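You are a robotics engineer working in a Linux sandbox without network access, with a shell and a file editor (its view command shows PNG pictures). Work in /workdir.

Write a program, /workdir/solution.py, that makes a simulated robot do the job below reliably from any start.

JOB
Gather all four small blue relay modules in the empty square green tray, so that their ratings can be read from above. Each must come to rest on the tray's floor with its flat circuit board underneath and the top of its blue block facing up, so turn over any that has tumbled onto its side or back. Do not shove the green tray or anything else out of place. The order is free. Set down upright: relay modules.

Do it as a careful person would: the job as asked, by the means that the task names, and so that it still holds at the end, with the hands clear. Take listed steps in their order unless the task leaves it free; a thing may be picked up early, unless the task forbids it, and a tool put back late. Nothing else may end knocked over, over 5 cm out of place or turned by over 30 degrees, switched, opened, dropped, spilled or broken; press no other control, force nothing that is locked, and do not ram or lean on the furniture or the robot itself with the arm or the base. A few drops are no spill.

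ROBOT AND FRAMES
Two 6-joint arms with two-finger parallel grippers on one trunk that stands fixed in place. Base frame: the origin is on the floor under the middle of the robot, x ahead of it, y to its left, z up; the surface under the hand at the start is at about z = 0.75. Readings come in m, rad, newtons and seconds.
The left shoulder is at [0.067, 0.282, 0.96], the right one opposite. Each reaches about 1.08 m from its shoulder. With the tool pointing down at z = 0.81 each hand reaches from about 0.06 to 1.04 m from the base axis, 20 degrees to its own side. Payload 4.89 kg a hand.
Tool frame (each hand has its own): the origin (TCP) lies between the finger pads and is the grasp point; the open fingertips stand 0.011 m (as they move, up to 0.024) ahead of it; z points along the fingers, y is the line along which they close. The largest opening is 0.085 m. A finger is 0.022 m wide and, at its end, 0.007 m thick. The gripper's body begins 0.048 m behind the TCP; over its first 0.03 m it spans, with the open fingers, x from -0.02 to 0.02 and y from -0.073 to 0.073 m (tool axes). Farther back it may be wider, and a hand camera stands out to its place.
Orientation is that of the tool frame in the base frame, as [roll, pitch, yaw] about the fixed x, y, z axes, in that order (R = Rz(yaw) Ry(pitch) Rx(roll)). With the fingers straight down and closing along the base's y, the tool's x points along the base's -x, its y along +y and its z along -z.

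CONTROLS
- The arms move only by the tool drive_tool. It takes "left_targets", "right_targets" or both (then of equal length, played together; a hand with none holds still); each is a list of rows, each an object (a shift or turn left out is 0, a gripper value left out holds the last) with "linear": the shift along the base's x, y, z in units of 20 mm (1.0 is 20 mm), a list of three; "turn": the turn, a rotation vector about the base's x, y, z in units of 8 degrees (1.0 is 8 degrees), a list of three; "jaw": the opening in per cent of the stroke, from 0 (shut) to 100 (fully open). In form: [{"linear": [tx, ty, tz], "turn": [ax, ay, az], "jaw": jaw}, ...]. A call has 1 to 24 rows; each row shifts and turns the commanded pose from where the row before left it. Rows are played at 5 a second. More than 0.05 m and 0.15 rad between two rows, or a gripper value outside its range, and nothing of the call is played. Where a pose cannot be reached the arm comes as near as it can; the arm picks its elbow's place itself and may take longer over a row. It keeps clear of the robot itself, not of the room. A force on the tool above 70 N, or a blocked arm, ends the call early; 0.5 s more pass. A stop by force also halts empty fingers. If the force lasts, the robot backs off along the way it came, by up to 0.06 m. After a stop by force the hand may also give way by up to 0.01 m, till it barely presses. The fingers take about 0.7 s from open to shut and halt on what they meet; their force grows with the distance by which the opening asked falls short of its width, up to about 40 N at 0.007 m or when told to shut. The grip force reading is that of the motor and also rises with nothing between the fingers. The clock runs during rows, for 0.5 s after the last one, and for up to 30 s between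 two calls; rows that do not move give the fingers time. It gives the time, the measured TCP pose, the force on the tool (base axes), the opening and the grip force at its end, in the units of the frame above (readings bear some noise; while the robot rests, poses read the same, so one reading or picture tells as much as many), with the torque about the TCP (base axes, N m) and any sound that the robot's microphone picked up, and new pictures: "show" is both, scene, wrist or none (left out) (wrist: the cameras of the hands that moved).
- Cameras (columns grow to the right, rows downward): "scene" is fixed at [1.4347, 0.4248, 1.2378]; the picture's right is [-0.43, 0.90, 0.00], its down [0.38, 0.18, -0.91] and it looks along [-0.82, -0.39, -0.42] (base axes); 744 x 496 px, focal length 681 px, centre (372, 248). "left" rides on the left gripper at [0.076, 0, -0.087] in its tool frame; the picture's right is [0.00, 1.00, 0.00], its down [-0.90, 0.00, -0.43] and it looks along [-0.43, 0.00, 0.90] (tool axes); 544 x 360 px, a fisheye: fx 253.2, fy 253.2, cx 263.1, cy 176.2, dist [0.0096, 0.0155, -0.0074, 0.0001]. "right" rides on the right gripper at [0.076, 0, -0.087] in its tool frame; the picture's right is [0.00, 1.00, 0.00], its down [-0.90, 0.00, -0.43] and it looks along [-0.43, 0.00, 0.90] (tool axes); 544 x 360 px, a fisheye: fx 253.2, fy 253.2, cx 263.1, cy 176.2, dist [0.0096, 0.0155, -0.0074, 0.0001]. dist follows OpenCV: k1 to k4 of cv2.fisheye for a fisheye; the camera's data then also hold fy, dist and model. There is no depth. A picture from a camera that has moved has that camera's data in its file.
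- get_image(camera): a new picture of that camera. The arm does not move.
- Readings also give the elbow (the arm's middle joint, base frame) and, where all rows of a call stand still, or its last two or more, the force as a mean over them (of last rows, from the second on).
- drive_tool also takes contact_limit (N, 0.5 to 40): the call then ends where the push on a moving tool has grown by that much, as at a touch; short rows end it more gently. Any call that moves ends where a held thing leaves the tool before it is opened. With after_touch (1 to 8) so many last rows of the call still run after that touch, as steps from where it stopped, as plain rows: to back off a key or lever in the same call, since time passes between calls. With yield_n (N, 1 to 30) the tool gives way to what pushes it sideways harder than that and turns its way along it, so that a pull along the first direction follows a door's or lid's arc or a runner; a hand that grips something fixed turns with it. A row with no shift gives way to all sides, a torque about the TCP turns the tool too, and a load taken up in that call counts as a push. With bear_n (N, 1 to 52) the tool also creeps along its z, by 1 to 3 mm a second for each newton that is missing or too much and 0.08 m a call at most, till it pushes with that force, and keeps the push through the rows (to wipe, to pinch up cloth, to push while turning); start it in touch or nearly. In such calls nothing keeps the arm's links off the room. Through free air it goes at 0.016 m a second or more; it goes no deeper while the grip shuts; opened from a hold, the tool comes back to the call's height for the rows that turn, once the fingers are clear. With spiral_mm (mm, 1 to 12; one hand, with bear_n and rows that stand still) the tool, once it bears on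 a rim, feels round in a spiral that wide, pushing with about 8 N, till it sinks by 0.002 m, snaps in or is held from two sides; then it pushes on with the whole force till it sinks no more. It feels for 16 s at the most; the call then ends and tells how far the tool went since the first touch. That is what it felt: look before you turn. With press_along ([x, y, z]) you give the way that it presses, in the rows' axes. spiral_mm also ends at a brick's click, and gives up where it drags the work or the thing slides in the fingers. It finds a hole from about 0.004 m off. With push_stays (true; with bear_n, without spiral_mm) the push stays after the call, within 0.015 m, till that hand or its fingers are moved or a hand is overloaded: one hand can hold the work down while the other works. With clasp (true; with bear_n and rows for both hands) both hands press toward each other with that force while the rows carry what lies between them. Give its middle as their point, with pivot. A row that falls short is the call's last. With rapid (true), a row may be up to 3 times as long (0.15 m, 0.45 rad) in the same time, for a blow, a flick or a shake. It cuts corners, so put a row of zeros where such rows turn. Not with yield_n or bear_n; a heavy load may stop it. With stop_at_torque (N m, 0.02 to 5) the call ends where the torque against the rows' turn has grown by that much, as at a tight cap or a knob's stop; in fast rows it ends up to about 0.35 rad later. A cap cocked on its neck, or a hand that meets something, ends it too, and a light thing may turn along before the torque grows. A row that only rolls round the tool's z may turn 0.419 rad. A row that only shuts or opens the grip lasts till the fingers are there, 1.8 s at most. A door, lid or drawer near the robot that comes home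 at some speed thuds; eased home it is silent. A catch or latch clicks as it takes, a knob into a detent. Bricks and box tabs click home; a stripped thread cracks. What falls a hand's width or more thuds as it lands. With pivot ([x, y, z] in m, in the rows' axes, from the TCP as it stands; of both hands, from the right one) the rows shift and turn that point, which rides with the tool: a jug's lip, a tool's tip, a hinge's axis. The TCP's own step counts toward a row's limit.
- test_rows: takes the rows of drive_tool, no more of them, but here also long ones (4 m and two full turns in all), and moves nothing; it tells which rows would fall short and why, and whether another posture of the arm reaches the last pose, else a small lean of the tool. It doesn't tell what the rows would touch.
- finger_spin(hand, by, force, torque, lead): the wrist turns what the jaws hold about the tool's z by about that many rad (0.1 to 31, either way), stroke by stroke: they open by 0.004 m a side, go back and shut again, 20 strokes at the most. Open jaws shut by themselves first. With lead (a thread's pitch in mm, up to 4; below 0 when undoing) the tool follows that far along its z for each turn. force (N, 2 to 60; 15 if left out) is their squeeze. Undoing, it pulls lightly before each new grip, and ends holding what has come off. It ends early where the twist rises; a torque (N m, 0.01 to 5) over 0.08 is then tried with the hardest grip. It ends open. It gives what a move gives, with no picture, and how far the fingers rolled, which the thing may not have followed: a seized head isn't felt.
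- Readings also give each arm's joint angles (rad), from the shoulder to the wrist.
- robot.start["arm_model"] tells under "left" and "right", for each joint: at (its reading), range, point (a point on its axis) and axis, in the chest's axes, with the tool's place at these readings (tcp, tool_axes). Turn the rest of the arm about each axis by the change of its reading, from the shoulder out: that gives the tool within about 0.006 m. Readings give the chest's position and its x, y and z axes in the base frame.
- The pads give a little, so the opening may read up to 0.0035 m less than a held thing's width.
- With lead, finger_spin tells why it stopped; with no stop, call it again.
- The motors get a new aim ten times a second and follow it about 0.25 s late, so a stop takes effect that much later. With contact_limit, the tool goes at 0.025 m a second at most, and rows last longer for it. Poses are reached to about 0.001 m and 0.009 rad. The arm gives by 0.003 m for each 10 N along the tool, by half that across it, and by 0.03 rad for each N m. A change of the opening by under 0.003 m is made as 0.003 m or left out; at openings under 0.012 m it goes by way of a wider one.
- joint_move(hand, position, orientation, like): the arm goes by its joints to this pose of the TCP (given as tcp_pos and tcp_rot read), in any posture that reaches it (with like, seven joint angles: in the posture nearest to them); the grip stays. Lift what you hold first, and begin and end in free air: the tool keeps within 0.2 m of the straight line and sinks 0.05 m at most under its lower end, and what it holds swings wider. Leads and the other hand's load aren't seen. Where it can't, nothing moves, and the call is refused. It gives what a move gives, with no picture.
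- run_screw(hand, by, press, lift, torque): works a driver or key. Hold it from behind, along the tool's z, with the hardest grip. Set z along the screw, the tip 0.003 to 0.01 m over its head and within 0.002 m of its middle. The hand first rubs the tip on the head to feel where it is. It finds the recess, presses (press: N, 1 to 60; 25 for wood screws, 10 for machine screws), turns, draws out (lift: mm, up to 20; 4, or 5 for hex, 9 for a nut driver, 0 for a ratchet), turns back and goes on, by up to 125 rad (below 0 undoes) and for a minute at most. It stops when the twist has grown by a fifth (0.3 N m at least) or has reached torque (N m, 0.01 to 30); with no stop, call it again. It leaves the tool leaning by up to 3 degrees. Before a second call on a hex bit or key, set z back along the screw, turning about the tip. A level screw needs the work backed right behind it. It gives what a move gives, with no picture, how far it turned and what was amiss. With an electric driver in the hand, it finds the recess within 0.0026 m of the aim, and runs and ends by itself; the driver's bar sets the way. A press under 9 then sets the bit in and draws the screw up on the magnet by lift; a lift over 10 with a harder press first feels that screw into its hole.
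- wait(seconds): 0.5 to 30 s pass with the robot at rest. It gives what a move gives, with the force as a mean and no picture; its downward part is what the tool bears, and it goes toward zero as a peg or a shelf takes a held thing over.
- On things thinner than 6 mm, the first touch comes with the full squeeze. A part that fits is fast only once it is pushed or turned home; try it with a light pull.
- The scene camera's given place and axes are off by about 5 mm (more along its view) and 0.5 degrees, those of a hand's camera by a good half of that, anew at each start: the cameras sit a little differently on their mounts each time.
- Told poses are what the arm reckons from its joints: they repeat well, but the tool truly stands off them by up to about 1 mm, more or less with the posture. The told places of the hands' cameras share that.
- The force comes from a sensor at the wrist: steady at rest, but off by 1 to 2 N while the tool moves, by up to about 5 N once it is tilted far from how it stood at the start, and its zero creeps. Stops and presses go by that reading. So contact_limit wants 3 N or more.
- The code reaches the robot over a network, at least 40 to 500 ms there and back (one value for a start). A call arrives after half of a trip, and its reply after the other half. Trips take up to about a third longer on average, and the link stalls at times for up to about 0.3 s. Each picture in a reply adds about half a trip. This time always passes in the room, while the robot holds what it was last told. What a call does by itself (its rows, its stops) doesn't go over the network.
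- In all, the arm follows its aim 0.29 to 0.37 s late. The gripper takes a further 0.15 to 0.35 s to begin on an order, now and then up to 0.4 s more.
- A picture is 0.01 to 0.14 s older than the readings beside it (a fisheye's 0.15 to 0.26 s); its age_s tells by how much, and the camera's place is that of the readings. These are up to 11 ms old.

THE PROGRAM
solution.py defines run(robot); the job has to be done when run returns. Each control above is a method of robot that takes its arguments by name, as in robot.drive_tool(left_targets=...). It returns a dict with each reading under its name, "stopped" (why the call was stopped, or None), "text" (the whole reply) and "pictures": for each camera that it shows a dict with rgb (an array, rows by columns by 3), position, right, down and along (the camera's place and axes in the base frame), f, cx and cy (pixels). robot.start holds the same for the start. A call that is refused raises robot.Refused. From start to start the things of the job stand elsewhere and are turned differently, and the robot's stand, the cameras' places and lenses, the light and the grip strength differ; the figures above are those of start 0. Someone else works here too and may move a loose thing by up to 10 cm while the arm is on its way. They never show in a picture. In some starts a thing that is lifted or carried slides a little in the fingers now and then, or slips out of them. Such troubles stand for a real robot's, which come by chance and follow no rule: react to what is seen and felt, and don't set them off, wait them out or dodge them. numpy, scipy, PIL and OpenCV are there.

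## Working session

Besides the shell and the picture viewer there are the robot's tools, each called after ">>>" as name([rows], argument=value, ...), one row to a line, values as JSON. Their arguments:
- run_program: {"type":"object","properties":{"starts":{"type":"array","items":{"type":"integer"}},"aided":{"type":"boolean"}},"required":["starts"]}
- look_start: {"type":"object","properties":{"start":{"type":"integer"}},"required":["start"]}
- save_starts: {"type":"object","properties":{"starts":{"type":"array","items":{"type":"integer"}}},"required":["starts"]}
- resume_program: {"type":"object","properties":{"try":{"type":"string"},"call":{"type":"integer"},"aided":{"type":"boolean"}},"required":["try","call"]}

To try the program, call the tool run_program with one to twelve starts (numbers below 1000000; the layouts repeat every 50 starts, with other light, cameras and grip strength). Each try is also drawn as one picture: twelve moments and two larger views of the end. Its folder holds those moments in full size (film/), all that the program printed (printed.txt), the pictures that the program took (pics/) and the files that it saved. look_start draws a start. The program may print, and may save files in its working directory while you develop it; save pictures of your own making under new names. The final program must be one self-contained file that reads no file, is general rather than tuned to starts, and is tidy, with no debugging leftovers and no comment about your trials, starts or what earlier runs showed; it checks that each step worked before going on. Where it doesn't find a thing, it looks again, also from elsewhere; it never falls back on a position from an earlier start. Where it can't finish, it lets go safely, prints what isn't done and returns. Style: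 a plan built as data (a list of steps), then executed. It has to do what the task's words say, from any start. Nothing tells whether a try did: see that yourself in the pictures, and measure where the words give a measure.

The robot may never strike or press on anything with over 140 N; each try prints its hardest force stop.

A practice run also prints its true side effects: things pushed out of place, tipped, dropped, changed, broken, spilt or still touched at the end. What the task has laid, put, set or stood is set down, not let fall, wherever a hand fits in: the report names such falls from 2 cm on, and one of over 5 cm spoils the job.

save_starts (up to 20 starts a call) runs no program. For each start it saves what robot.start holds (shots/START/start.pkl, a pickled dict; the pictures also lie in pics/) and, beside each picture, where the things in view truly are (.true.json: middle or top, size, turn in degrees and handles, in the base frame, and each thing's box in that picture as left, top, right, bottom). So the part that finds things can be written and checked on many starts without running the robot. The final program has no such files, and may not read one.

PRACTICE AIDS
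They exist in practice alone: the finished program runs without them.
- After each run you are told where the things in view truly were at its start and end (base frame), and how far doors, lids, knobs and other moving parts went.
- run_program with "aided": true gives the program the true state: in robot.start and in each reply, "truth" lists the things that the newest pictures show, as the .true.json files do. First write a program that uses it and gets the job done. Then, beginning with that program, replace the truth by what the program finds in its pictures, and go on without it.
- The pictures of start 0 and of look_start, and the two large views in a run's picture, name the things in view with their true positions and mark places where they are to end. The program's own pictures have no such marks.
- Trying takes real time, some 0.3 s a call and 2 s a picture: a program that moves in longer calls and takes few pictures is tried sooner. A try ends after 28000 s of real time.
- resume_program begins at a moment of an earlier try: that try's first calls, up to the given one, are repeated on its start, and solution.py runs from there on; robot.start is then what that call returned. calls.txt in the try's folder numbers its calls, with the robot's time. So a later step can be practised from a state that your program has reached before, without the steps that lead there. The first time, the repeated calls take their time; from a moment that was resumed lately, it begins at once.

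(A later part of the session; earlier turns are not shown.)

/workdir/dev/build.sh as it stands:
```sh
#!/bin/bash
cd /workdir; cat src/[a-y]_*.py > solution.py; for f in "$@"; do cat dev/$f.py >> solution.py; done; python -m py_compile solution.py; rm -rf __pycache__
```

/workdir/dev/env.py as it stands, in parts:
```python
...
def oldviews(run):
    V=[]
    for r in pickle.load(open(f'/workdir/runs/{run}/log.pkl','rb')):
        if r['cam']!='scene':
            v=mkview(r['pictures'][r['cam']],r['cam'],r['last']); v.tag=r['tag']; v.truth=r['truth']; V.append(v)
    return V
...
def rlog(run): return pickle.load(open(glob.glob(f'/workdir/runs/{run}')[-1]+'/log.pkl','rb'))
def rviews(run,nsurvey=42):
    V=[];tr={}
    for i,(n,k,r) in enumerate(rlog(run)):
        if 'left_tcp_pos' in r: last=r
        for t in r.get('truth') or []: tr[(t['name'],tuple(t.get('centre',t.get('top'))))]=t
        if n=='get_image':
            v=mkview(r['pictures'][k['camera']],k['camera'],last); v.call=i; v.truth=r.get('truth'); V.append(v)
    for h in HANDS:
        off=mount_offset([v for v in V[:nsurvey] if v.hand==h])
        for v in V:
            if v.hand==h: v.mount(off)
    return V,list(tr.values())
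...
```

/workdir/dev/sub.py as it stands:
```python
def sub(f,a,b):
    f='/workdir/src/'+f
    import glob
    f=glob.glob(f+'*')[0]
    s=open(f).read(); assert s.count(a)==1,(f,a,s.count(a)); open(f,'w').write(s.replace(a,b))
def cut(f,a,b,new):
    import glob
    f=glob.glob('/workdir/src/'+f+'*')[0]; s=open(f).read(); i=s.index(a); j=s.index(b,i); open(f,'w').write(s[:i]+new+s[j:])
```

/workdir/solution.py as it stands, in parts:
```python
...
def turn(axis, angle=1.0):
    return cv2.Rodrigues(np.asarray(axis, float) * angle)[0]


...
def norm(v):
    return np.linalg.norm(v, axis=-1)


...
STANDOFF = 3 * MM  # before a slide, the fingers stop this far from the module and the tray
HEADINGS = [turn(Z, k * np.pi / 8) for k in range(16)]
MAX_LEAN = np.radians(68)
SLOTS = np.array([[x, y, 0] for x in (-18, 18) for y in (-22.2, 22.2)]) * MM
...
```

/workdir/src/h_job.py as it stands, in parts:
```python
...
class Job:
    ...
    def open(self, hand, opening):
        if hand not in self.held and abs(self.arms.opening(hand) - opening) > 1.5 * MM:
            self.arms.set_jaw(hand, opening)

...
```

>>> run_program(starts=[401,405,407,411,412,416], aided=true)

```text
start 401: the program ran to its end; ended at 536 s after 313 calls; force stops 0; side effects: none; picture: runs/037_start401/film.png
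truly, at the start (base frame, m): relay module middle [0.877, -0.283, 0.762], turned -51.0 degrees; pin tray top [0.7, 0.106, 0.752], turned -135.0 degrees; relay module middle [0.64, -0.038, 0.758], turned 155.0 degrees; relay module middle [0.702, 0.264, 0.759], turned 167.0 degrees; relay module middle [0.661, -0.067, 0.759], turned 31.0 degrees; fuse carrier middle [0.673, -0.248, 0.813], turned -135.0 degrees; pulse dial middle [0.639, -0.201, 0.805], turned to -60.0 degrees (shut -120.0, open 120.0); driver power plug middle [0.762, -0.162, 0.817], turned -135.0 degrees; fire button middle [0.663, -0.164, 0.797], slid to -0.0 (shut 0.0, open 0.002); auto switch middle [0.688, -0.139, 0.8], turned to 8.0 degrees (shut 8.0, open -8.0); usb cable middle [0.696, -0.389, 0.782]; coil driver middle [0.689, -0.18, 0.781], turned -135.0 degrees; pliers handle middle [0.642, -0.339, 0.755], turned to 0.0 degrees (shut 0.0, open 30.0); arm switch middle [0.712, -0.115, 0.8], turned to 8.0 degrees (shut 8.0, open -8.0); pin tray middle [0.7, 0.106, 0.76], turned -135.0 degrees; long-nose pliers middle [0.61, -0.351, 0.755], turned 139.0 degrees
truly, at the end (base frame, m): relay module middle [0.698, 0.08, 0.761], turned -45.0 degrees; pin tray top [0.7, 0.106, 0.752], turned -135.0 degrees; relay module middle [0.729, 0.111, 0.761], turned -45.0 degrees; relay module middle [0.67, 0.104, 0.761], turned 135.0 degrees; relay module middle [0.703, 0.138, 0.761], turned 134.0 degrees; taped coil middle [0.553, -0.625, 0.789], turned -98.0 degrees; sensor wire middle [0.496, -0.428, 0.754]; sensor wire middle [0.504, -0.428, 0.755]; coil lead middle [0.525, -0.415, 0.754]; coil lead middle [0.513, -0.408, 0.752]; charcoal track curve middle [0.631, -0.507, 0.783], turned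 -135.0 degrees; speckled track curve middle [0.589, -0.759, 0.787], turned -135.0 degrees; jumper wire middle [0.692, -0.64, 0.796]; usb plug middle [0.669, -0.565, 0.759], turned 5.0 degrees; controller board middle [0.674, -0.619, 0.757], turned 5.0 degrees; jumper wire middle [0.704, -0.658, 0.799]
truly, parts that move: pulse dial turns from -120 (shut) to 120 (open) degrees: -60 at the start, -60 to -60 on the way, -60 at the end; fire button slides from 0 (shut) to 2 (open) mm: -0 at the start, -0 to -0 on the way, -0 at the end; auto switch turns from 8 (shut) to -8 (open) degrees: 8 at the start, 8 to 8 on the way, 8 at the end; pliers handle turns from 0 (shut) to 30 (open) degrees: 0 at the start, 0 to 0 on the way, 0 at the end; arm switch turns from 8 (shut) to -8 (open) degrees: 8 at the start, 8 to 8 on the way, 8 at the end; volts dial turns from -120 (shut) to 120 (open) degrees: 0 at the start, 0 to 0 on the way, 0 at the end; supply power switch turns from 8 (shut) to -8 (open) degrees: 8 at the start, 8 to 8 on the way, 8 at the end; front long box flap turns from 0 (shut) to 190 (open) degrees: 229 at the start, 229 to 229 on the way, 229 at the end
All four relay modules stand upright in the tray.

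start 405: the program ran to its end; ended at 805 s after 443 calls; force stops 0; side effects: none; picture: runs/037_start405/film.png
truly, at the start (base frame, m): relay module middle [0.841, -0.177, 0.762], turned -51.0 degrees; pin tray top [0.665, 0.212, 0.752], turned -135.0 degrees; relay module middle [0.606, 0.081, 0.758], turned -139.0 degrees; relay module middle [0.88, 0.369, 0.759], turned -103.0 degrees; relay module middle [0.52, 0.113, 0.759], turned -9.0 degrees; fuse carrier middle [0.637, -0.142, 0.813], turned -135.0 degrees; pulse dial middle [0.604, -0.095, 0.805], turned to -60.0 degrees (shut -120.0, open 120.0); fire button middle [0.628, -0.058, 0.797], slid to -0.0 (shut 0.0, open 0.002); auto switch middle [0.652, -0.033, 0.8], turned to 8.0 degrees (shut 8.0, open -8.0); driver power plug middle [0.726, -0.056, 0.817], turned -135.0 degrees; arm switch middle [0.677, -0.009, 0.8], turned to 8.0 degrees (shut 8.0, open -8.0); coil driver middle [0.654, -0.074, 0.781], turned -135.0 degrees; pin tray middle [0.665, 0.212, 0.76], turned -135.0 degrees; pliers handle middle [0.607, -0.232, 0.755], turned to 0.0 degrees (shut 0.0, open 30.0); usb cable middle [0.661, -0.283, 0.782]; long-nose pliers middle [0.575, -0.245, 0.755], turned 139.0 degrees
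truly, at the end (base frame, m): relay module middle [0.694, 0.215, 0.761], turned -44.0 degrees; pin tray top [0.665, 0.212, 0.752], turned -135.0 degrees; relay module middle [0.663, 0.181, 0.761], turned 136.0 degrees; relay module middle [0.669, 0.239, 0.761], turned -45.0 degrees; relay module middle [0.638, 0.207, 0.761], turned 136.0 degrees; steel ball middle [0.514, -0.543, 0.798], turned -135.0 degrees; coil lead middle [0.483, -0.495, 0.796]; taped coil middle [0.517, -0.519, 0.789], turned -98.0 degrees; speckled track curve middle [0.554, -0.653, 0.787], turned -135.0 degrees; sensor wire middle [0.581, -0.54, 0.792]; jumper wire middle [0.657, -0.534, 0.796]; jumper wire middle [0.669, -0.551, 0.799]; jumper wire middle [0.672, -0.539, 0.791]; charcoal track curve middle [0.596, -0.401, 0.783], turned -135.0 degrees; scale power button middle [0.494, -0.85, 0.775], slid to -0.0 (shut 0.0, open 0.002); controller board middle [0.639, -0.513, 0.757], turned 5.0 degrees
truly, parts that move: pulse dial turns from -120 (shut) to 120 (open) degrees: -60 at the start, -60 to -60 on the way, -60 at the end; fire button slides from 0 (shut) to 2 (open) mm: -0 at the start, -0 to -0 on the way, -0 at the end; auto switch turns from 8 (shut) to -8 (open) degrees: 8 at the start, 8 to 8 on the way, 8 at the end; arm switch turns from 8 (shut) to -8 (open) degrees: 8 at the start, 8 to 8 on the way, 8 at the end; pliers handle turns from 0 (shut) to 30 (open) degrees: 0 at the start, 0 to 0 on the way, 0 at the end; volts dial turns from -120 (shut) to 120 (open) degrees: 0 at the start, 0 to 0 on the way, 0 at the end; supply power switch turns from 8 (shut) to -8 (open) degrees: 8 at the start, 8 to 8 on the way, 8 at the end; front long box flap turns from 0 (shut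) to 190 (open) degrees: 229 at the start, 229 to 229 on the way, 229 at the end
travel: the module slipped out of the fingers
centre_over_module: the module doesn't show where it was
draw_out: the module slipped out of the fingers
travel: the module slipped out of the fingers
All four relay modules stand upright in the tray.

start 407: the program ran to its end; ended at 560 s after 329 calls; force stops 0; side effects: none; picture: runs/037_start407/film.png
truly, at the start (base frame, m): relay module middle [0.806, -0.283, 0.762], turned -51.0 degrees; pin tray top [0.629, 0.106, 0.752], turned -135.0 degrees; relay module middle [0.571, -0.025, 0.758], turned -139.0 degrees; relay module middle [0.843, 0.265, 0.759], turned -57.0 degrees; relay module middle [0.407, -0.066, 0.759], turned -67.0 degrees; pin tray middle [0.629, 0.106, 0.76], turned -135.0 degrees; fuse carrier middle [0.602, -0.248, 0.813], turned -135.0 degrees; pulse dial middle [0.569, -0.201, 0.805], turned to -60.0 degrees (shut -120.0, open 120.0); volts dial middle [0.786, 0.0, 0.805], turned to 0.0 degrees (shut -120.0, open 120.0); sensor circuit board middle [0.852, 0.103, 0.758], turned -135.0 degrees; supply power switch middle [0.822, 0.028, 0.78], turned to 8.0 degrees (shut 8.0, open -8.0); fire button middle [0.593, -0.164, 0.797], slid to -0.0 (shut 0.0, open 0.002); driver power plug middle [0.691, -0.162, 0.817], turned -135.0 degrees; banana plug middle [0.764, -0.011, 0.77], turned -135.0 degrees; usb cable middle [0.625, -0.389, 0.782]; auto switch middle [0.617, -0.139, 0.8], turned to 8.0 degrees (shut 8.0, open -8.0)
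truly, at the end (base frame, m): relay module middle [0.601, 0.104, 0.761], turned 135.0 degrees; coil lead middle [0.448, -0.602, 0.796]; steel ball middle [0.478, -0.649, 0.798], turned -135.0 degrees; taped coil middle [0.482, -0.625, 0.789], turned -98.0 degrees; sensor wire middle [0.546, -0.646, 0.792]; sensor wire middle [0.545, -0.659, 0.791]; charcoal track curve middle [0.56, -0.507, 0.783], turned -135.0 degrees; sensor wire middle [0.425, -0.428, 0.754]; sensor wire middle [0.433, -0.428, 0.755]; coil lead middle [0.454, -0.415, 0.754]; coil lead middle [0.442, -0.408, 0.752]; speckled track curve middle [0.518, -0.759, 0.787], turned -135.0 degrees; jumper wire middle [0.621, -0.64, 0.796]; usb plug middle [0.599, -0.565, 0.759], turned 5.0 degrees; jumper wire middle [0.634, -0.658, 0.799]; jumper wire middle [0.636, -0.645, 0.791]
truly, parts that move: pulse dial turns from -120 (shut) to 120 (open) degrees: -60 at the start, -60 to -60 on the way, -60 at the end; volts dial turns from -120 (shut) to 120 (open) degrees: 0 at the start, 0 to 0 on the way, 0 at the end; supply power switch turns from 8 (shut) to -8 (open) degrees: 8 at the start, 8 to 8 on the way, 8 at the end; fire button slides from 0 (shut) to 2 (open) mm: -0 at the start, -0 to -0 on the way, -0 at the end; auto switch turns from 8 (shut) to -8 (open) degrees: 8 at the start, 8 to 8 on the way, 8 at the end; arm switch turns from 8 (shut) to -8 (open) degrees: 8 at the start, 8 to 8 on the way, 8 at the end; front long box flap turns from 0 (shut) to 190 (open) degrees: 229 at the start, 229 to 229 on the way, 229 at the end; heat dial turns from -120 (shut) to 120 (open) degrees: -60 at the start, -60 to -60 on the way, -60 at the end
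All four relay modules stand upright in the tray.

start 411: the program ran to its end; ended at 578 s after 366 calls; force stops 0; side effects: none; picture: runs/037_start411/film.png
truly, at the start (base frame, m): relay module middle [0.876, -0.283, 0.762], turned -51.0 degrees; pin tray top [0.7, 0.106, 0.752], turned -135.0 degrees; relay module middle [0.642, -0.025, 0.758], turned -139.0 degrees; relay module middle [0.824, 0.329, 0.759], turned -65.0 degrees; relay module middle [0.538, 0.004, 0.759], turned -86.0 degrees; fuse carrier middle [0.672, -0.248, 0.813], turned -135.0 degrees; pulse dial middle [0.639, -0.201, 0.805], turned to -60.0 degrees (shut -120.0, open 120.0); fire button middle [0.663, -0.164, 0.797], slid to -0.0 (shut 0.0, open 0.002); pin tray middle [0.7, 0.106, 0.76], turned -135.0 degrees; auto switch middle [0.688, -0.139, 0.8], turned to 8.0 degrees (shut 8.0, open -8.0); coil driver middle [0.689, -0.18, 0.781], turned -135.0 degrees; pliers handle middle [0.642, -0.339, 0.755], turned to 0.0 degrees (shut 0.0, open 30.0); long-nose pliers middle [0.61, -0.351, 0.755], turned 139.0 degrees; arm switch middle [0.712, -0.115, 0.8], turned to 8.0 degrees (shut 8.0, open -8.0); driver power plug middle [0.762, -0.162, 0.817], turned -135.0 degrees; coil lead middle [0.513, -0.408, 0.752]
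truly, at the end (base frame, m): relay module middle [0.729, 0.111, 0.761], turned -45.0 degrees; pin tray top [0.7, 0.106, 0.752], turned -135.0 degrees; relay module middle [0.702, 0.135, 0.761], turned -45.0 degrees; relay module middle [0.697, 0.078, 0.761], turned -45.0 degrees; relay module middle [0.672, 0.105, 0.761], turned -45.0 degrees; steel ball middle [0.549, -0.649, 0.798], turned -135.0 degrees; taped coil middle [0.552, -0.625, 0.789], turned -98.0 degrees; sensor wire middle [0.496, -0.428, 0.754]; sensor wire middle [0.617, -0.646, 0.792]; sensor wire middle [0.504, -0.428, 0.755]; sensor wire middle [0.616, -0.659, 0.791]; coil lead middle [0.524, -0.415, 0.754]; coil lead middle [0.513, -0.408, 0.752]; charcoal track curve middle [0.631, -0.507, 0.783], turned -135.0 degrees; speckled track curve middle [0.589, -0.759, 0.787], turned -135.0 degrees; jumper wire middle [0.692, -0.64, 0.796]
truly, parts that move: pulse dial turns from -120 (shut) to 120 (open) degrees: -60 at the start, -60 to -60 on the way, -60 at the end; fire button slides from 0 (shut) to 2 (open) mm: -0 at the start, -0 to -0 on the way, -0 at the end; auto switch turns from 8 (shut) to -8 (open) degrees: 8 at the start, 8 to 8 on the way, 8 at the end; pliers handle turns from 0 (shut) to 30 (open) degrees: 0 at the start, 0 to 0 on the way, 0 at the end; arm switch turns from 8 (shut) to -8 (open) degrees: 8 at the start, 8 to 8 on the way, 8 at the end; volts dial turns from -120 (shut) to 120 (open) degrees: 0 at the start, 0 to 0 on the way, 0 at the end; supply power switch turns from 8 (shut) to -8 (open) degrees: 8 at the start, 8 to 8 on the way, 8 at the end; front long box flap turns from 0 (shut) to 190 (open) degrees: 229 at the start, 229 to 229 on the way, 229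 at the end
lift: the module slipped out of the fingers
All four relay modules stand upright in the tray.

start 412: the program ran to its end; ended at 585 s after 324 calls; force stops 0; side effects: none; picture: runs/037_start412/film.png
truly, at the start (base frame, m): relay module middle [0.841, -0.247, 0.762], turned -51.0 degrees; pin tray top [0.665, 0.142, 0.752], turned -135.0 degrees; relay module middle [0.606, 0.011, 0.758], turned -139.0 degrees; relay module middle [0.733, 0.311, 0.759], turned 43.0 degrees; relay module middle [0.504, -0.076, 0.759], turned 164.0 degrees; fuse carrier middle [0.637, -0.213, 0.813], turned -135.0 degrees; pulse dial middle [0.604, -0.165, 0.805], turned to -60.0 degrees (shut -120.0, open 120.0); driver power plug middle [0.726, -0.126, 0.817], turned -135.0 degrees; fire button middle [0.628, -0.129, 0.797], slid to -0.0 (shut 0.0, open 0.002); auto switch middle [0.652, -0.104, 0.8], turned to 8.0 degrees (shut 8.0, open -8.0); coil driver middle [0.654, -0.145, 0.781], turned -135.0 degrees; pin tray middle [0.665, 0.142, 0.76], turned -135.0 degrees; usb cable middle [0.661, -0.354, 0.782]; arm switch middle [0.677, -0.08, 0.8], turned to 8.0 degrees (shut 8.0, open -8.0); pliers handle middle [0.607, -0.303, 0.755], turned to 0.0 degrees (shut 0.0, open 30.0); long-nose pliers middle [0.575, -0.315, 0.755], turned 139.0 degrees
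truly, at the end (base frame, m): relay module middle [0.662, 0.113, 0.761], turned -45.0 degrees; pin tray top [0.665, 0.142, 0.752], turned -135.0 degrees; relay module middle [0.669, 0.169, 0.761], turned 135.0 degrees; relay module middle [0.694, 0.143, 0.761], turned 135.0 degrees; relay module middle [0.637, 0.139, 0.761], turned 135.0 degrees; coil lead middle [0.483, -0.566, 0.796]; steel ball middle [0.514, -0.614, 0.798], turned -135.0 degrees; taped coil middle [0.517, -0.59, 0.789], turned -98.0 degrees; speckled track curve middle [0.554, -0.724, 0.787], turned -135.0 degrees; sensor wire middle [0.46, -0.393, 0.754]; sensor wire middle [0.468, -0.393, 0.755]; charcoal track curve middle [0.596, -0.471, 0.783], turned -135.0 degrees; coil lead middle [0.489, -0.38, 0.754]; coil lead middle [0.478, -0.373, 0.752]; jumper wire middle [0.669, -0.622, 0.799]; usb plug middle [0.634, -0.53, 0.759], turned 5.0 degrees
truly, parts that move: pulse dial turns from -120 (shut) to 120 (open) degrees: -60 at the start, -60 to -60 on the way, -60 at the end; fire button slides from 0 (shut) to 2 (open) mm: -0 at the start, -0 to -0 on the way, -0 at the end; auto switch turns from 8 (shut) to -8 (open) degrees: 8 at the start, 8 to 8 on the way, 8 at the end; arm switch turns from 8 (shut) to -8 (open) degrees: 8 at the start, 8 to 8 on the way, 8 at the end; pliers handle turns from 0 (shut) to 30 (open) degrees: 0 at the start, 0 to 0 on the way, 0 at the end; volts dial turns from -120 (shut) to 120 (open) degrees: 0 at the start, 0 to 0 on the way, 0 at the end; supply power switch turns from 8 (shut) to -8 (open) degrees: 8 at the start, 8 to 8 on the way, 8 at the end; front long box flap turns from 0 (shut) to 190 (open) degrees: 229 at the start, 229 to 229 on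 the way, 229 at the end
All four relay modules stand upright in the tray.

start 416: the program ran to its end; ended at 605 s after 327 calls; force stops 0; side effects: none; picture: runs/037_start416/film.png
truly, at the start (base frame, m): relay module middle [0.806, -0.212, 0.762], turned -51.0 degrees; pin tray top [0.629, 0.177, 0.752], turned -135.0 degrees; relay module middle [0.571, 0.046, 0.758], turned -139.0 degrees; relay module middle [0.626, 0.06, 0.759], turned 33.0 degrees; relay module middle [0.544, 0.214, 0.759], turned 112.0 degrees; fuse carrier middle [0.602, -0.177, 0.813], turned -135.0 degrees; driver power plug middle [0.691, -0.091, 0.817], turned -135.0 degrees; pulse dial middle [0.569, -0.13, 0.805], turned to -60.0 degrees (shut -120.0, open 120.0); fire button middle [0.593, -0.093, 0.797], slid to -0.0 (shut 0.0, open 0.002); auto switch middle [0.617, -0.068, 0.8], turned to 8.0 degrees (shut 8.0, open -8.0); coil driver middle [0.619, -0.109, 0.781], turned -135.0 degrees; arm switch middle [0.641, -0.044, 0.8], turned to 8.0 degrees (shut 8.0, open -8.0); usb cable middle [0.625, -0.319, 0.782]; sensor wire middle [0.697, -0.321, 0.773]; power lead middle [0.713, -0.022, 0.788]; sensor wire middle [0.694, -0.323, 0.773]
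truly, at the end (base frame, m): relay module middle [0.631, 0.203, 0.761], turned 135.0 degrees; relay module middle [0.659, 0.179, 0.761], turned 135.0 degrees; coil lead middle [0.448, -0.531, 0.796]; steel ball middle [0.478, -0.578, 0.798], turned -135.0 degrees; taped coil middle [0.482, -0.554, 0.789], turned -98.0 degrees; sensor wire middle [0.546, -0.575, 0.792]; speckled track curve middle [0.518, -0.689, 0.787], turned -135.0 degrees; jumper wire middle [0.621, -0.569, 0.796]; jumper wire middle [0.634, -0.587, 0.799]; charcoal track curve middle [0.56, -0.436, 0.783], turned -135.0 degrees; jumper wire middle [0.636, -0.575, 0.791]; controller board middle [0.603, -0.548, 0.757], turned 5.0 degrees; usb plug middle [0.599, -0.494, 0.759], turned 5.0 degrees; sensor wire middle [0.425, -0.358, 0.754]; sensor wire middle [0.433, -0.357, 0.755]; jumper wire middle [0.662, -0.597, 0.79]
truly, parts that move: pulse dial turns from -120 (shut) to 120 (open) degrees: -60 at the start, -60 to -60 on the way, -60 at the end; fire button slides from 0 (shut) to 2 (open) mm: -0 at the start, -0 to -0 on the way, -0 at the end; auto switch turns from 8 (shut) to -8 (open) degrees: 8 at the start, 8 to 8 on the way, 8 at the end; arm switch turns from 8 (shut) to -8 (open) degrees: 8 at the start, 8 to 8 on the way, 8 at the end; pliers handle turns from 0 (shut) to 30 (open) degrees: 0 at the start, 0 to 0 on the way, 0 at the end; volts dial turns from -120 (shut) to 120 (open) degrees: 0 at the start, 0 to 0 on the way, 0 at the end; supply power switch turns from 8 (shut) to -8 (open) degrees: 8 at the start, 8 to 8 on the way, 8 at the end; front long box flap turns from 0 (shut) to 190 (open) degrees: 229 at the start, 229 to 229 on the way, 229 at the end
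All four relay modules stand upright in the tray.
```

```bash
cd /workdir/dev; cat > t55.py <<'E'
from env import *
for d in sorted(glob.glob('/workdir/runs/'+sys.argv[1]+'_*')):
    L=rlog(d.split('/')[-1]); T={}
    for n,k,r in [x for x in L if x[0]=='get_image'][-4:]:
        for t in r['truth']:
            if 'centre' in t and t['name'] in('relay module','pin tray'): T[tuple(t['centre'])]=t
    tr=[t for t in T.values() if t['name']=='pin tray'][0]
    print(d[14:],[(round(1000*norm(np.subtract(t['centre'],tr['centre']))),t['centre'][2],t['tilt']) for t in T.values() if t['name']=='relay module'])
E
OMP_NUM_THREADS=1 python t55.py '03[67]'; ./build.sh; cd ..; awk 'length>120' solution.py; python -m pyflakes solution.py 2>&1 | head -3; python - <<'E'
import ast,re
s=open('/workdir/solution.py').read(); t=ast.parse(s); N=set()
for n in ast.walk(t):
    if isinstance(n,(ast.FunctionDef,ast.ClassDef)): N.add(n.name)
    if isinstance(n,ast.Name) and isinstance(n.ctx,ast.Store): N.add(n.id)
    if isinstance(n,ast.Attribute) and isinstance(n.ctx,ast.Store): N.add(n.attr)
print('unused',[n for n in N if len(re.findall(r'\b'+n+r'\b',s))<2])
E
diff dev/src_v11/h_job.py src/h_job.py | grep '^>' | cut -c3- | sed -n 25,130p
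```

```text
036_start371 [(29, 0.761, 0), (27, 0.761, 0), (29, 0.761, 0), (29, 0.761, 0)]
036_start375 [(29, 0.761, 0), (29, 0.761, 0), (27, 0.761, 0), (29, 0.761, 0)]
036_start376 [(29, 0.761, 0), (31, 0.761, 0), (26, 0.761, 0), (28, 0.761, 0)]
036_start378 [(28, 0.761, 0), (30, 0.761, 0), (29, 0.761, 0), (29, 0.761, 0)]
036_start379 [(30, 0.761, 0), (28, 0.761, 0), (29, 0.761, 0), (29, 0.761, 0)]
036_start380 [(29, 0.761, 0), (29, 0.761, 0), (29, 0.761, 0), (27, 0.761, 0)]
037_start401 [(26, 0.761, 0), (29, 0.761, 0), (30, 0.761, 0), (32, 0.761, 0)]
037_start405 [(29, 0.761, 0), (31, 0.761, 0), (27, 0.761, 0), (27, 0.761, 0)]
037_start407 [(28, 0.761, 0), (28, 0.761, 0), (29, 0.761, 0), (29, 0.761, 0)]
037_start411 [(29, 0.761, 0), (29, 0.761, 0), (28, 0.761, 0), (28, 0.761, 0)]
037_start412 [(29, 0.761, 0), (27, 0.761, 0), (29, 0.761, 0), (28, 0.761, 0)]
037_start416 [(26, 0.761, 0), (30, 0.761, 0), (29, 0.761, 0), (29, 0.761, 0)]
python3.13: No module named pyflakes
unused ['run', '__matmul__', '__call__', 'HEADINGS']
        gaps = {other: norm(other.p - module.p) for other in filter(self.seated, movable)}
        unhindered = gaps and cleared.best_step([module])
        if not unhindered or unhindered.cost > cost - 6:
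            return None
        return self.best_step([other for other, gap in gaps.items() if gap < 1.3 * min(gaps.values())], to_table=True)

        """A module that has tumbled in the tray comes first; one that won't budge is left in the end."""
        movable = [module for module in self.modules
                   if sum(module.near(pose, 8 * MM, 30) for pose in self.attempted) < MAX_ATTEMPTS]
        tumbled = [module for module in movable if self.in_tray(module.p) and not self.seated(module)]
        move = self.best_step(tumbled)
            move = self.making_room(tumbled[0], movable, move.cost if move else np.inf) or move
        return move or self.best_step([module for module in movable if not (module in tumbled or self.settled(module))])
            return placing(hand, goal.pose, held, bench.in_tray(goal.pose.p)) if goal else []
        bench.attempted.append(move.module)
        if move.is_slide:
        return (picking(move.hand, move.module, move.grip)
                + placing(move.hand, move.goal, move.grip.tool.inverse(), bench.in_tray(move.goal.p)))
        """The lowest height of the TCP at which the arm keeps well clear of everything; a load may come nearer."""
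        points = arm_points(hand, tool, self.arms.opening(hand))
            load = np.vstack([*points[:2], (tool @ self.held[hand])(MODULE_POINTS)])
            points[:2] = [load + 10 * MM * Z]
        else:
            points += arm_points(hand, tool, opening)
    def loosen(self, hand):
        self.open(hand, self.arms.opening(hand) + RELEASE_GAP)

            self.back_off(hand, goal, "the fingers met something on their way down to the module")
        self.bench.attempted.remove(module)
    def touch(self, hand, way):
        """Bring the outer finger up to the tray's wall, and the inner one down on the module."""
        poised = self.arms.aims[hand].shifted(-STANDOFF * way)
        self.bench.blocked.append(poised)  # should the module not follow, another way will be tried
        self.go(hand, poised)
        if self.feel_to(hand, poised.shifted(-(STANDOFF + 7 * MM) * Z), 1.5 * MM) < MM:
            self.back_off(hand, poised, "the fingertip didn't meet the module's top")
        """Close bit by bit: the inner finger draws the module along while the outer one keeps the tray in place."""
        arms = self.arms
        for opening in arms.opening(hand) - np.arange(STROKE, norm(shift) + MM, STROKE):
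            arms.set_jaw(hand, opening, bear_n=DRAG_N)
            if arms.opening(hand) > opening + 1.2 * STROKE:  # something has jammed
                break
            self.go(hand, arms.aims[hand].shifted(STROKE / 2 * unit(shift)), bear_n=DRAG_N)
    def centre_over_tray(self, hand, above):
        tray = self.bench.tray
        seen, match = track(tray_patches([self.view(hand)], tray.p), TRAY, tray)
        if match < GOOD_MATCH or not seen.near(tray, 14 * MM, 5):
            self.back_off(hand, above.shifted(-HOVER * Z), "the tray doesn't show where it was")
        self.go(hand, seen @ tray.inverse() @ above)
        self.loosen(hand)
```

```bash
cd /workdir/dev; python - <<'E'
from sub import *
sub('g_','HEADINGS = [turn(Z, k * np.pi / 8) for k in range(16)]\n','')
E
./build.sh; rm -rf src_v12; cp -r ../src src_v12; md5sum ../solution.py; grep -n -E 'truth|open\(|pickle|print\(' ../solution.py | grep -v 'self.open\|def open'
```

```text
b5f12787414146f0736b2877f28379cd  ../solution.py
1360:                print(f"{action}: {setback}")
1577:        print("Not done: the green tray wasn't found.")
1579:        print(f"Not done: {left} of the relay modules aren't upright in the tray; {job.missing()} weren't found.")
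1581:        print("All four relay modules stand upright in the tray.")
```

>>> run_program(starts=[32,33,34,35,36,37])

```text
start 32: the program ran to its end; ended at 558 s after 319 calls; force stops 0; side effects: none; picture: runs/038_start32/film.png
truly, at the start (base frame, m): relay module middle [0.876, -0.212, 0.762], turned -51.0 degrees; pin tray top [0.7, 0.177, 0.752], turned -135.0 degrees; relay module middle [0.642, 0.046, 0.758], turned -139.0 degrees; relay module middle [0.758, 0.313, 0.759], turned 39.0 degrees; relay module middle [0.566, 0.063, 0.759], turned 145.0 degrees; fuse carrier middle [0.672, -0.177, 0.813], turned -135.0 degrees; pulse dial middle [0.639, -0.13, 0.805], turned to -60.0 degrees (shut -120.0, open 120.0); usb cable middle [0.696, -0.319, 0.782]; pliers handle middle [0.642, -0.268, 0.755], turned to 0.0 degrees (shut 0.0, open 30.0); long-nose pliers middle [0.61, -0.28, 0.755], turned 139.0 degrees; fire button middle [0.663, -0.093, 0.797], slid to -0.0 (shut 0.0, open 0.002); coil lead middle [0.524, -0.345, 0.754]; coil driver middle [0.689, -0.11, 0.781], turned -135.0 degrees; coil lead middle [0.513, -0.337, 0.752]; auto switch middle [0.688, -0.068, 0.8], turned to 8.0 degrees (shut 8.0, open -8.0); sensor wire middle [0.504, -0.358, 0.755]
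truly, at the end (base frame, m): relay module middle [0.703, 0.207, 0.761], turned -45.0 degrees; pin tray top [0.7, 0.177, 0.752], turned -135.0 degrees; relay module middle [0.727, 0.18, 0.761], turned -45.0 degrees; relay module middle [0.696, 0.149, 0.761], turned 135.0 degrees; relay module middle [0.671, 0.175, 0.761], turned 135.0 degrees; coil lead middle [0.519, -0.531, 0.796]; steel ball middle [0.549, -0.579, 0.798], turned -135.0 degrees; taped coil middle [0.552, -0.555, 0.789], turned -98.0 degrees; sensor wire middle [0.616, -0.588, 0.791]; speckled track curve middle [0.589, -0.689, 0.787], turned -135.0 degrees; sensor wire middle [0.496, -0.358, 0.754]; sensor wire middle [0.504, -0.358, 0.755]; charcoal track curve middle [0.631, -0.436, 0.783], turned -135.0 degrees; jumper wire middle [0.692, -0.569, 0.796]; coil lead middle [0.524, -0.345, 0.754]; coil lead middle [0.513, -0.337, 0.752]
truly, parts that move: pulse dial turns from -120 (shut) to 120 (open) degrees: -60 at the start, -60 to -60 on the way, -60 at the end; pliers handle turns from 0 (shut) to 30 (open) degrees: 0 at the start, 0 to 0 on the way, 0 at the end; fire button slides from 0 (shut) to 2 (open) mm: -0 at the start, -0 to -0 on the way, -0 at the end; auto switch turns from 8 (shut) to -8 (open) degrees: 8 at the start, 8 to 8 on the way, 8 at the end; arm switch turns from 8 (shut) to -8 (open) degrees: 8 at the start, 8 to 8 on the way, 8 at the end; volts dial turns from -120 (shut) to 120 (open) degrees: 0 at the start, 0 to 0 on the way, 0 at the end; supply power switch turns from 8 (shut) to -8 (open) degrees: 8 at the start, 8 to 8 on the way, 8 at the end; front long box flap turns from 0 (shut) to 190 (open) degrees: 229 at the start, 229 to 229 on the way, 229 at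 the end
All four relay modules stand upright in the tray.

start 33: the program ran to its end; ended at 699 s after 386 calls; force stops 0; side effects: none; picture: runs/038_start33/film.png
truly, at the start (base frame, m): relay module middle [0.806, -0.212, 0.762], turned -51.0 degrees; pin tray top [0.629, 0.177, 0.752], turned -135.0 degrees; relay module middle [0.571, 0.046, 0.758], turned -139.0 degrees; relay module middle [0.794, 0.342, 0.759], turned -65.0 degrees; relay module middle [0.643, 0.052, 0.759], turned -120.0 degrees; fuse carrier middle [0.602, -0.177, 0.813], turned -135.0 degrees; pulse dial middle [0.569, -0.13, 0.805], turned to -60.0 degrees (shut -120.0, open 120.0); fire button middle [0.593, -0.093, 0.797], slid to -0.0 (shut 0.0, open 0.002); auto switch middle [0.617, -0.068, 0.8], turned to 8.0 degrees (shut 8.0, open -8.0); driver power plug middle [0.691, -0.091, 0.817], turned -135.0 degrees; arm switch middle [0.641, -0.044, 0.8], turned to 8.0 degrees (shut 8.0, open -8.0); coil driver middle [0.619, -0.109, 0.781], turned -135.0 degrees; pliers handle middle [0.572, -0.268, 0.755], turned to 0.0 degrees (shut 0.0, open 30.0); pin tray middle [0.629, 0.177, 0.76], turned -135.0 degrees; power lead middle [0.713, -0.022, 0.788]; long-nose pliers middle [0.54, -0.28, 0.755], turned 139.0 degrees
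truly, at the end (base frame, m): relay module middle [0.659, 0.178, 0.761], turned -44.0 degrees; pin tray top [0.629, 0.177, 0.752], turned -135.0 degrees; relay module middle [0.628, 0.148, 0.761], turned 135.0 degrees; relay module middle [0.633, 0.205, 0.761], turned -45.0 degrees; relay module middle [0.601, 0.172, 0.761], turned -45.0 degrees; coil lead middle [0.448, -0.531, 0.796]; steel ball middle [0.478, -0.578, 0.798], turned -135.0 degrees; taped coil middle [0.482, -0.554, 0.789], turned -98.0 degrees; speckled track curve middle [0.518, -0.689, 0.787], turned -135.0 degrees; jumper wire middle [0.621, -0.569, 0.796]; jumper wire middle [0.634, -0.587, 0.799]; charcoal track curve middle [0.56, -0.436, 0.783], turned -135.0 degrees; jumper wire middle [0.636, -0.575, 0.791]; controller board middle [0.603, -0.548, 0.757], turned 5.0 degrees; usb plug middle [0.599, -0.494, 0.759], turned 5.0 degrees; sensor wire middle [0.425, -0.358, 0.754]
truly, parts that move: pulse dial turns from -120 (shut) to 120 (open) degrees: -60 at the start, -60 to -60 on the way, -60 at the end; fire button slides from 0 (shut) to 2 (open) mm: -0 at the start, -0 to -0 on the way, -0 at the end; auto switch turns from 8 (shut) to -8 (open) degrees: 8 at the start, 8 to 8 on the way, 8 at the end; arm switch turns from 8 (shut) to -8 (open) degrees: 8 at the start, 8 to 8 on the way, 8 at the end; pliers handle turns from 0 (shut) to 30 (open) degrees: 0 at the start, 0 to 0 on the way, 0 at the end; volts dial turns from -120 (shut) to 120 (open) degrees: 0 at the start, 0 to 0 on the way, 0 at the end; supply power switch turns from 8 (shut) to -8 (open) degrees: 8 at the start, 8 to 8 on the way, 8 at the end; front long box flap turns from 0 (shut) to 190 (open) degrees: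 229 at the start, 229 to 229 on the way, 229 at the end
travel: the module slipped out of the fingers
lift: the module slipped out of the fingers
All four relay modules stand upright in the tray.

start 34: the program ran to its end; ended at 921 s after 515 calls; force stops 0; side effects: none; picture: runs/038_start34/film.png
truly, at the start (base frame, m): relay module middle [0.841, -0.248, 0.762], turned -51.0 degrees; pin tray top [0.665, 0.141, 0.752], turned -135.0 degrees; relay module middle [0.606, 0.011, 0.758], turned -139.0 degrees; relay module middle [0.627, 0.221, 0.759], turned 124.0 degrees; relay module middle [0.522, 0.122, 0.759], turned 91.0 degrees; pulse dial middle [0.604, -0.165, 0.805], turned to -60.0 degrees (shut -120.0, open 120.0); fuse carrier middle [0.637, -0.213, 0.813], turned -135.0 degrees; fire button middle [0.628, -0.129, 0.797], slid to -0.0 (shut 0.0, open 0.002); auto switch middle [0.652, -0.104, 0.8], turned to 8.0 degrees (shut 8.0, open -8.0); arm switch middle [0.677, -0.08, 0.8], turned to 8.0 degrees (shut 8.0, open -8.0); driver power plug middle [0.726, -0.127, 0.817], turned -135.0 degrees; coil driver middle [0.654, -0.145, 0.781], turned -135.0 degrees; pliers handle middle [0.607, -0.303, 0.755], turned to 0.0 degrees (shut 0.0, open 30.0); pin tray middle [0.665, 0.141, 0.76], turned -135.0 degrees; power lead middle [0.748, -0.058, 0.788]; long-nose pliers middle [0.575, -0.315, 0.755], turned 139.0 degrees
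truly, at the end (base frame, m): relay module middle [0.667, 0.17, 0.761], turned -45.0 degrees; pin tray top [0.665, 0.141, 0.752], turned -135.0 degrees; relay module middle [0.662, 0.113, 0.761], turned -45.0 degrees; relay module middle [0.694, 0.146, 0.761], turned 135.0 degrees; relay module middle [0.636, 0.14, 0.761], turned 135.0 degrees; steel ball middle [0.514, -0.614, 0.798], turned -135.0 degrees; taped coil middle [0.517, -0.59, 0.789], turned -98.0 degrees; speckled track curve middle [0.554, -0.724, 0.787], turned -135.0 degrees; sensor wire middle [0.46, -0.393, 0.754]; sensor wire middle [0.468, -0.393, 0.755]; charcoal track curve middle [0.596, -0.471, 0.783], turned -135.0 degrees; coil lead middle [0.489, -0.38, 0.754]; jumper wire middle [0.656, -0.605, 0.796]; coil lead middle [0.478, -0.373, 0.752]; usb plug middle [0.634, -0.53, 0.759], turned 5.0 degrees; controller board middle [0.638, -0.583, 0.757], turned 5.0 degrees
truly, parts that move: pulse dial turns from -120 (shut) to 120 (open) degrees: -60 at the start, -60 to -60 on the way, -60 at the end; fire button slides from 0 (shut) to 2 (open) mm: -0 at the start, -0 to -0 on the way, -0 at the end; auto switch turns from 8 (shut) to -8 (open) degrees: 8 at the start, 8 to 8 on the way, 8 at the end; arm switch turns from 8 (shut) to -8 (open) degrees: 8 at the start, 8 to 8 on the way, 8 at the end; pliers handle turns from 0 (shut) to 30 (open) degrees: 0 at the start, 0 to 0 on the way, 0 at the end; volts dial turns from -120 (shut) to 120 (open) degrees: 0 at the start, 0 to 0 on the way, 0 at the end; supply power switch turns from 8 (shut) to -8 (open) degrees: 8 at the start, 8 to 8 on the way, 8 at the end; front long box flap turns from 0 (shut) to 190 (open) degrees: 229 at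 the start, 229 to 229 on the way, 229 at the end
travel: the module slipped out of the fingers
travel: the module slipped out of the fingers
travel: the module slipped out of the fingers
All four relay modules stand upright in the tray.

start 35: the program ran to its end; ended at 933 s after 492 calls; force stops 0; side effects: none; picture: runs/038_start35/film.png
truly, at the start (base frame, m): relay module middle [0.877, -0.212, 0.762], turned -51.0 degrees; pin tray top [0.7, 0.177, 0.752], turned -135.0 degrees; relay module middle [0.642, 0.046, 0.758], turned -139.0 degrees; relay module middle [0.754, 0.398, 0.759], turned -165.0 degrees; relay module middle [0.61, 0.084, 0.759], turned 122.0 degrees; coil lead middle [0.519, -0.531, 0.796]; steel ball middle [0.549, -0.578, 0.798], turned -135.0 degrees; pin tray middle [0.7, 0.177, 0.76], turned -135.0 degrees; taped coil middle [0.553, -0.554, 0.789], turned -98.0 degrees; speckled track curve middle [0.589, -0.689, 0.787], turned -135.0 degrees; sensor wire middle [0.496, -0.358, 0.754]; sensor wire middle [0.504, -0.357, 0.755]; charcoal track curve middle [0.631, -0.436, 0.783], turned -135.0 degrees; jumper wire middle [0.692, -0.569, 0.796]; arm switch middle [0.712, -0.044, 0.8], turned to 8.0 degrees (shut 8.0, open -8.0); jumper wire middle [0.704, -0.587, 0.799]
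truly, at the end (base frame, m): relay module middle [0.704, 0.206, 0.761], turned -45.0 degrees; pin tray top [0.7, 0.177, 0.752], turned -135.0 degrees; relay module middle [0.728, 0.178, 0.761], turned -45.0 degrees; relay module middle [0.673, 0.173, 0.761], turned -45.0 degrees; relay module middle [0.698, 0.147, 0.761], turned -45.0 degrees; coil lead middle [0.519, -0.531, 0.796]; steel ball middle [0.549, -0.578, 0.798], turned -135.0 degrees; taped coil middle [0.553, -0.554, 0.789], turned -98.0 degrees; speckled track curve middle [0.589, -0.689, 0.787], turned -135.0 degrees; sensor wire middle [0.496, -0.358, 0.754]; sensor wire middle [0.504, -0.357, 0.755]; charcoal track curve middle [0.631, -0.436, 0.783], turned -135.0 degrees; jumper wire middle [0.692, -0.569, 0.796]; coil lead middle [0.524, -0.345, 0.754]; coil lead middle [0.513, -0.337, 0.752]; jumper wire middle [0.704, -0.587, 0.799]
truly, parts that move: arm switch turns from 8 (shut) to -8 (open) degrees: 8 at the start, 8 to 8 on the way, 8 at the end; pulse dial turns from -120 (shut) to 120 (open) degrees: -60 at the start, -60 to -60 on the way, -60 at the end; fire button slides from 0 (shut) to 2 (open) mm: -0 at the start, -0 to -0 on the way, -0 at the end; auto switch turns from 8 (shut) to -8 (open) degrees: 8 at the start, 8 to 8 on the way, 8 at the end; pliers handle turns from 0 (shut) to 30 (open) degrees: 0 at the start, 0 to 0 on the way, 0 at the end; volts dial turns from -120 (shut) to 120 (open) degrees: 0 at the start, 0 to 0 on the way, 0 at the end; supply power switch turns from 8 (shut) to -8 (open) degrees: 8 at the start, 8 to 8 on the way, 8 at the end; front long box flap turns from 0 (shut) to 190 (open) degrees: 229 at the start, 229 to 229 on the way, 229 at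 the end
travel: the module slipped out of the fingers
centre_over_module: the module doesn't show where it was
travel: the module slipped out of the fingers
travel: the module slipped out of the fingers
travel: the module slipped out of the fingers
travel: the module slipped out of the fingers
All four relay modules stand upright in the tray.

start 36: the program ran to its end; ended at 544 s after 356 calls; force stops 0; side effects: none; picture: runs/038_start36/film.png
truly, at the start (base frame, m): relay module middle [0.841, -0.247, 0.762], turned -51.0 degrees; pin tray top [0.665, 0.142, 0.752], turned -135.0 degrees; relay module middle [0.606, 0.011, 0.758], turned -139.0 degrees; relay module middle [0.876, 0.272, 0.759], turned 110.0 degrees; relay module middle [0.503, 0.026, 0.759], turned -157.0 degrees; fuse carrier middle [0.637, -0.213, 0.813], turned -135.0 degrees; usb cable middle [0.661, -0.354, 0.782]; pulse dial middle [0.604, -0.165, 0.805], turned to -60.0 degrees (shut -120.0, open 120.0); sensor wire middle [0.732, -0.357, 0.773]; sensor wire middle [0.729, -0.359, 0.773]; coil lead middle [0.716, -0.473, 0.818]; driver power plug middle [0.726, -0.126, 0.817], turned -135.0 degrees; pliers handle middle [0.607, -0.303, 0.755], turned to 0.0 degrees (shut 0.0, open 30.0); two-pin connector middle [0.642, -0.346, 0.752], turned -136.0 degrees; bright copper coil middle [0.722, -0.434, 0.789], turned -11.0 degrees; long-nose pliers middle [0.575, -0.315, 0.755], turned 139.0 degrees
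truly, at the end (base frame, m): relay module middle [0.67, 0.174, 0.761], turned -45.0 degrees; pin tray top [0.665, 0.142, 0.752], turned -135.0 degrees; relay module middle [0.692, 0.146, 0.761], turned 135.0 degrees; relay module middle [0.661, 0.115, 0.761], turned 135.0 degrees; relay module middle [0.637, 0.142, 0.761], turned -45.0 degrees; steel ball middle [0.514, -0.614, 0.798], turned -135.0 degrees; taped coil middle [0.517, -0.59, 0.789], turned -98.0 degrees; speckled track curve middle [0.554, -0.724, 0.787], turned -135.0 degrees; sensor wire middle [0.46, -0.393, 0.754]; sensor wire middle [0.468, -0.393, 0.755]; charcoal track curve middle [0.596, -0.471, 0.783], turned -135.0 degrees; coil lead middle [0.489, -0.38, 0.754]; coil lead middle [0.478, -0.373, 0.752]; usb plug middle [0.634, -0.53, 0.759], turned 5.0 degrees; controller board middle [0.639, -0.583, 0.757], turned 5.0 degrees; screw terminal adapter middle [0.673, -0.577, 0.756], turned -135.0 degrees
truly, parts that move: pulse dial turns from -120 (shut) to 120 (open) degrees: -60 at the start, -60 to -60 on the way, -60 at the end; pliers handle turns from 0 (shut) to 30 (open) degrees: 0 at the start, 0 to 0 on the way, 0 at the end; fire button slides from 0 (shut) to 2 (open) mm: -0 at the start, -0 to -0 on the way, -0 at the end; auto switch turns from 8 (shut) to -8 (open) degrees: 8 at the start, 8 to 8 on the way, 8 at the end; arm switch turns from 8 (shut) to -8 (open) degrees: 8 at the start, 8 to 8 on the way, 8 at the end; volts dial turns from -120 (shut) to 120 (open) degrees: 0 at the start, 0 to 0 on the way, 0 at the end; supply power switch turns from 8 (shut) to -8 (open) degrees: 8 at the start, 8 to 8 on the way, 8 at the end; front long box flap turns from 0 (shut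) to 190 (open) degrees: 229 at the start, 229 to 229 on the way, 229 at the end
centre_over_module: the module doesn't show where it was
All four relay modules stand upright in the tray.

start 37: the program ran to its end; ended at 550 s after 351 calls; force stops 0; side effects: none; picture: runs/038_start37/film.png
truly, at the start (base frame, m): relay module middle [0.806, -0.283, 0.762], turned -51.0 degrees; pin tray top [0.629, 0.106, 0.752], turned -135.0 degrees; relay module middle [0.571, -0.025, 0.758], turned -139.0 degrees; relay module middle [0.834, 0.333, 0.759], turned 98.0 degrees; relay module middle [0.564, 0.023, 0.759], turned 139.0 degrees; fuse carrier middle [0.602, -0.248, 0.813], turned -135.0 degrees; pulse dial middle [0.569, -0.201, 0.805], turned to -60.0 degrees (shut -120.0, open 120.0); driver power plug middle [0.691, -0.162, 0.817], turned -135.0 degrees; pin tray middle [0.629, 0.106, 0.76], turned -135.0 degrees; fire button middle [0.593, -0.164, 0.797], slid to -0.0 (shut 0.0, open 0.002); auto switch middle [0.617, -0.139, 0.8], turned to 8.0 degrees (shut 8.0, open -8.0); coil driver middle [0.619, -0.18, 0.781], turned -135.0 degrees; arm switch middle [0.641, -0.115, 0.8], turned to 8.0 degrees (shut 8.0, open -8.0); usb cable middle [0.625, -0.389, 0.782]; pliers handle middle [0.572, -0.339, 0.755], turned to 0.0 degrees (shut 0.0, open 30.0); sensor wire middle [0.697, -0.392, 0.773]
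truly, at the end (base frame, m): pin tray top [0.629, 0.106, 0.752], turned -135.0 degrees; relay module middle [0.658, 0.107, 0.761], turned -45.0 degrees; relay module middle [0.634, 0.133, 0.761], turned 135.0 degrees; relay module middle [0.602, 0.102, 0.761], turned 135.0 degrees; coil lead middle [0.448, -0.602, 0.796]; steel ball middle [0.478, -0.649, 0.798], turned -135.0 degrees; taped coil middle [0.482, -0.625, 0.789], turned -98.0 degrees; charcoal track curve middle [0.56, -0.507, 0.783], turned -135.0 degrees; sensor wire middle [0.425, -0.428, 0.754]; sensor wire middle [0.433, -0.428, 0.755]; coil lead middle [0.454, -0.415, 0.754]; coil lead middle [0.442, -0.408, 0.752]; speckled track curve middle [0.518, -0.759, 0.787], turned -135.0 degrees; usb plug middle [0.599, -0.565, 0.759], turned 5.0 degrees; jumper wire middle [0.634, -0.658, 0.799]; controller board middle [0.603, -0.619, 0.757], turned 5.0 degrees
truly, parts that move: pulse dial turns from -120 (shut) to 120 (open) degrees: -60 at the start, -60 to -60 on the way, -60 at the end; fire button slides from 0 (shut) to 2 (open) mm: -0 at the start, -0 to -0 on the way, -0 at the end; auto switch turns from 8 (shut) to -8 (open) degrees: 8 at the start, 8 to 8 on the way, 8 at the end; arm switch turns from 8 (shut) to -8 (open) degrees: 8 at the start, 8 to 8 on the way, 8 at the end; pliers handle turns from 0 (shut) to 30 (open) degrees: 0 at the start, 0 to 0 on the way, 0 at the end; volts dial turns from -120 (shut) to 120 (open) degrees: 0 at the start, 0 to 0 on the way, 0 at the end; supply power switch turns from 8 (shut) to -8 (open) degrees: 8 at the start, 8 to 8 on the way, 8 at the end; front long box flap turns from 0 (shut) to 190 (open) degrees: 229 at the start, 229 to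 229 on the way, 229 at the end
centre_over_module: the module doesn't show where it was
All four relay modules stand upright in the tray.
```

```bash
cd /workdir; md5sum solution.py; OMP_NUM_THREADS=1 python dev/ends.py 038; cat dev/ends.py
```

```text
b5f12787414146f0736b2877f28379cd  solution.py
import sys,glob,cv2,numpy as np
ims=[]
for d in sorted(sum((glob.glob('/workdir/runs/'+a+'_*') for a in sys.argv[1:]),[])):
    f=sorted(glob.glob(d+'/pics/*.png')+glob.glob(d+'/pics/*.jpg'),key=lambda f:int(f.split('/')[-1].split('_')[0]))[-1]
    im=cv2.imread(f); b,g,r=[im[...,i].astype(int) for i in range(3)]
    m=cv2.blur(((g-r>15)&(g-b>5)).astype(np.float32),(91,91)); y,x=np.unravel_index(cv2.GaussianBlur(m,(0,0),25).argmax(),m.shape)
    c=np.pad(im,((100,100),(100,100),(0,0)))[y:y+200,x:x+200]; c=cv2.resize(c,None,fx=1.6,fy=1.6,interpolation=cv2.INTER_CUBIC)
    cv2.putText(c,d.split('_')[-1]+' '+f.split('/')[-1],(4,16),0,0.5,(0,0,255),1); ims.append(c)
while len(ims)%3: ims.append(ims[0]*0)
cv2.imwrite('/workdir/pics/ends.png',np.vstack([np.hstack(ims[i:i+3]) for i in range(0,len(ims),3)]))
```

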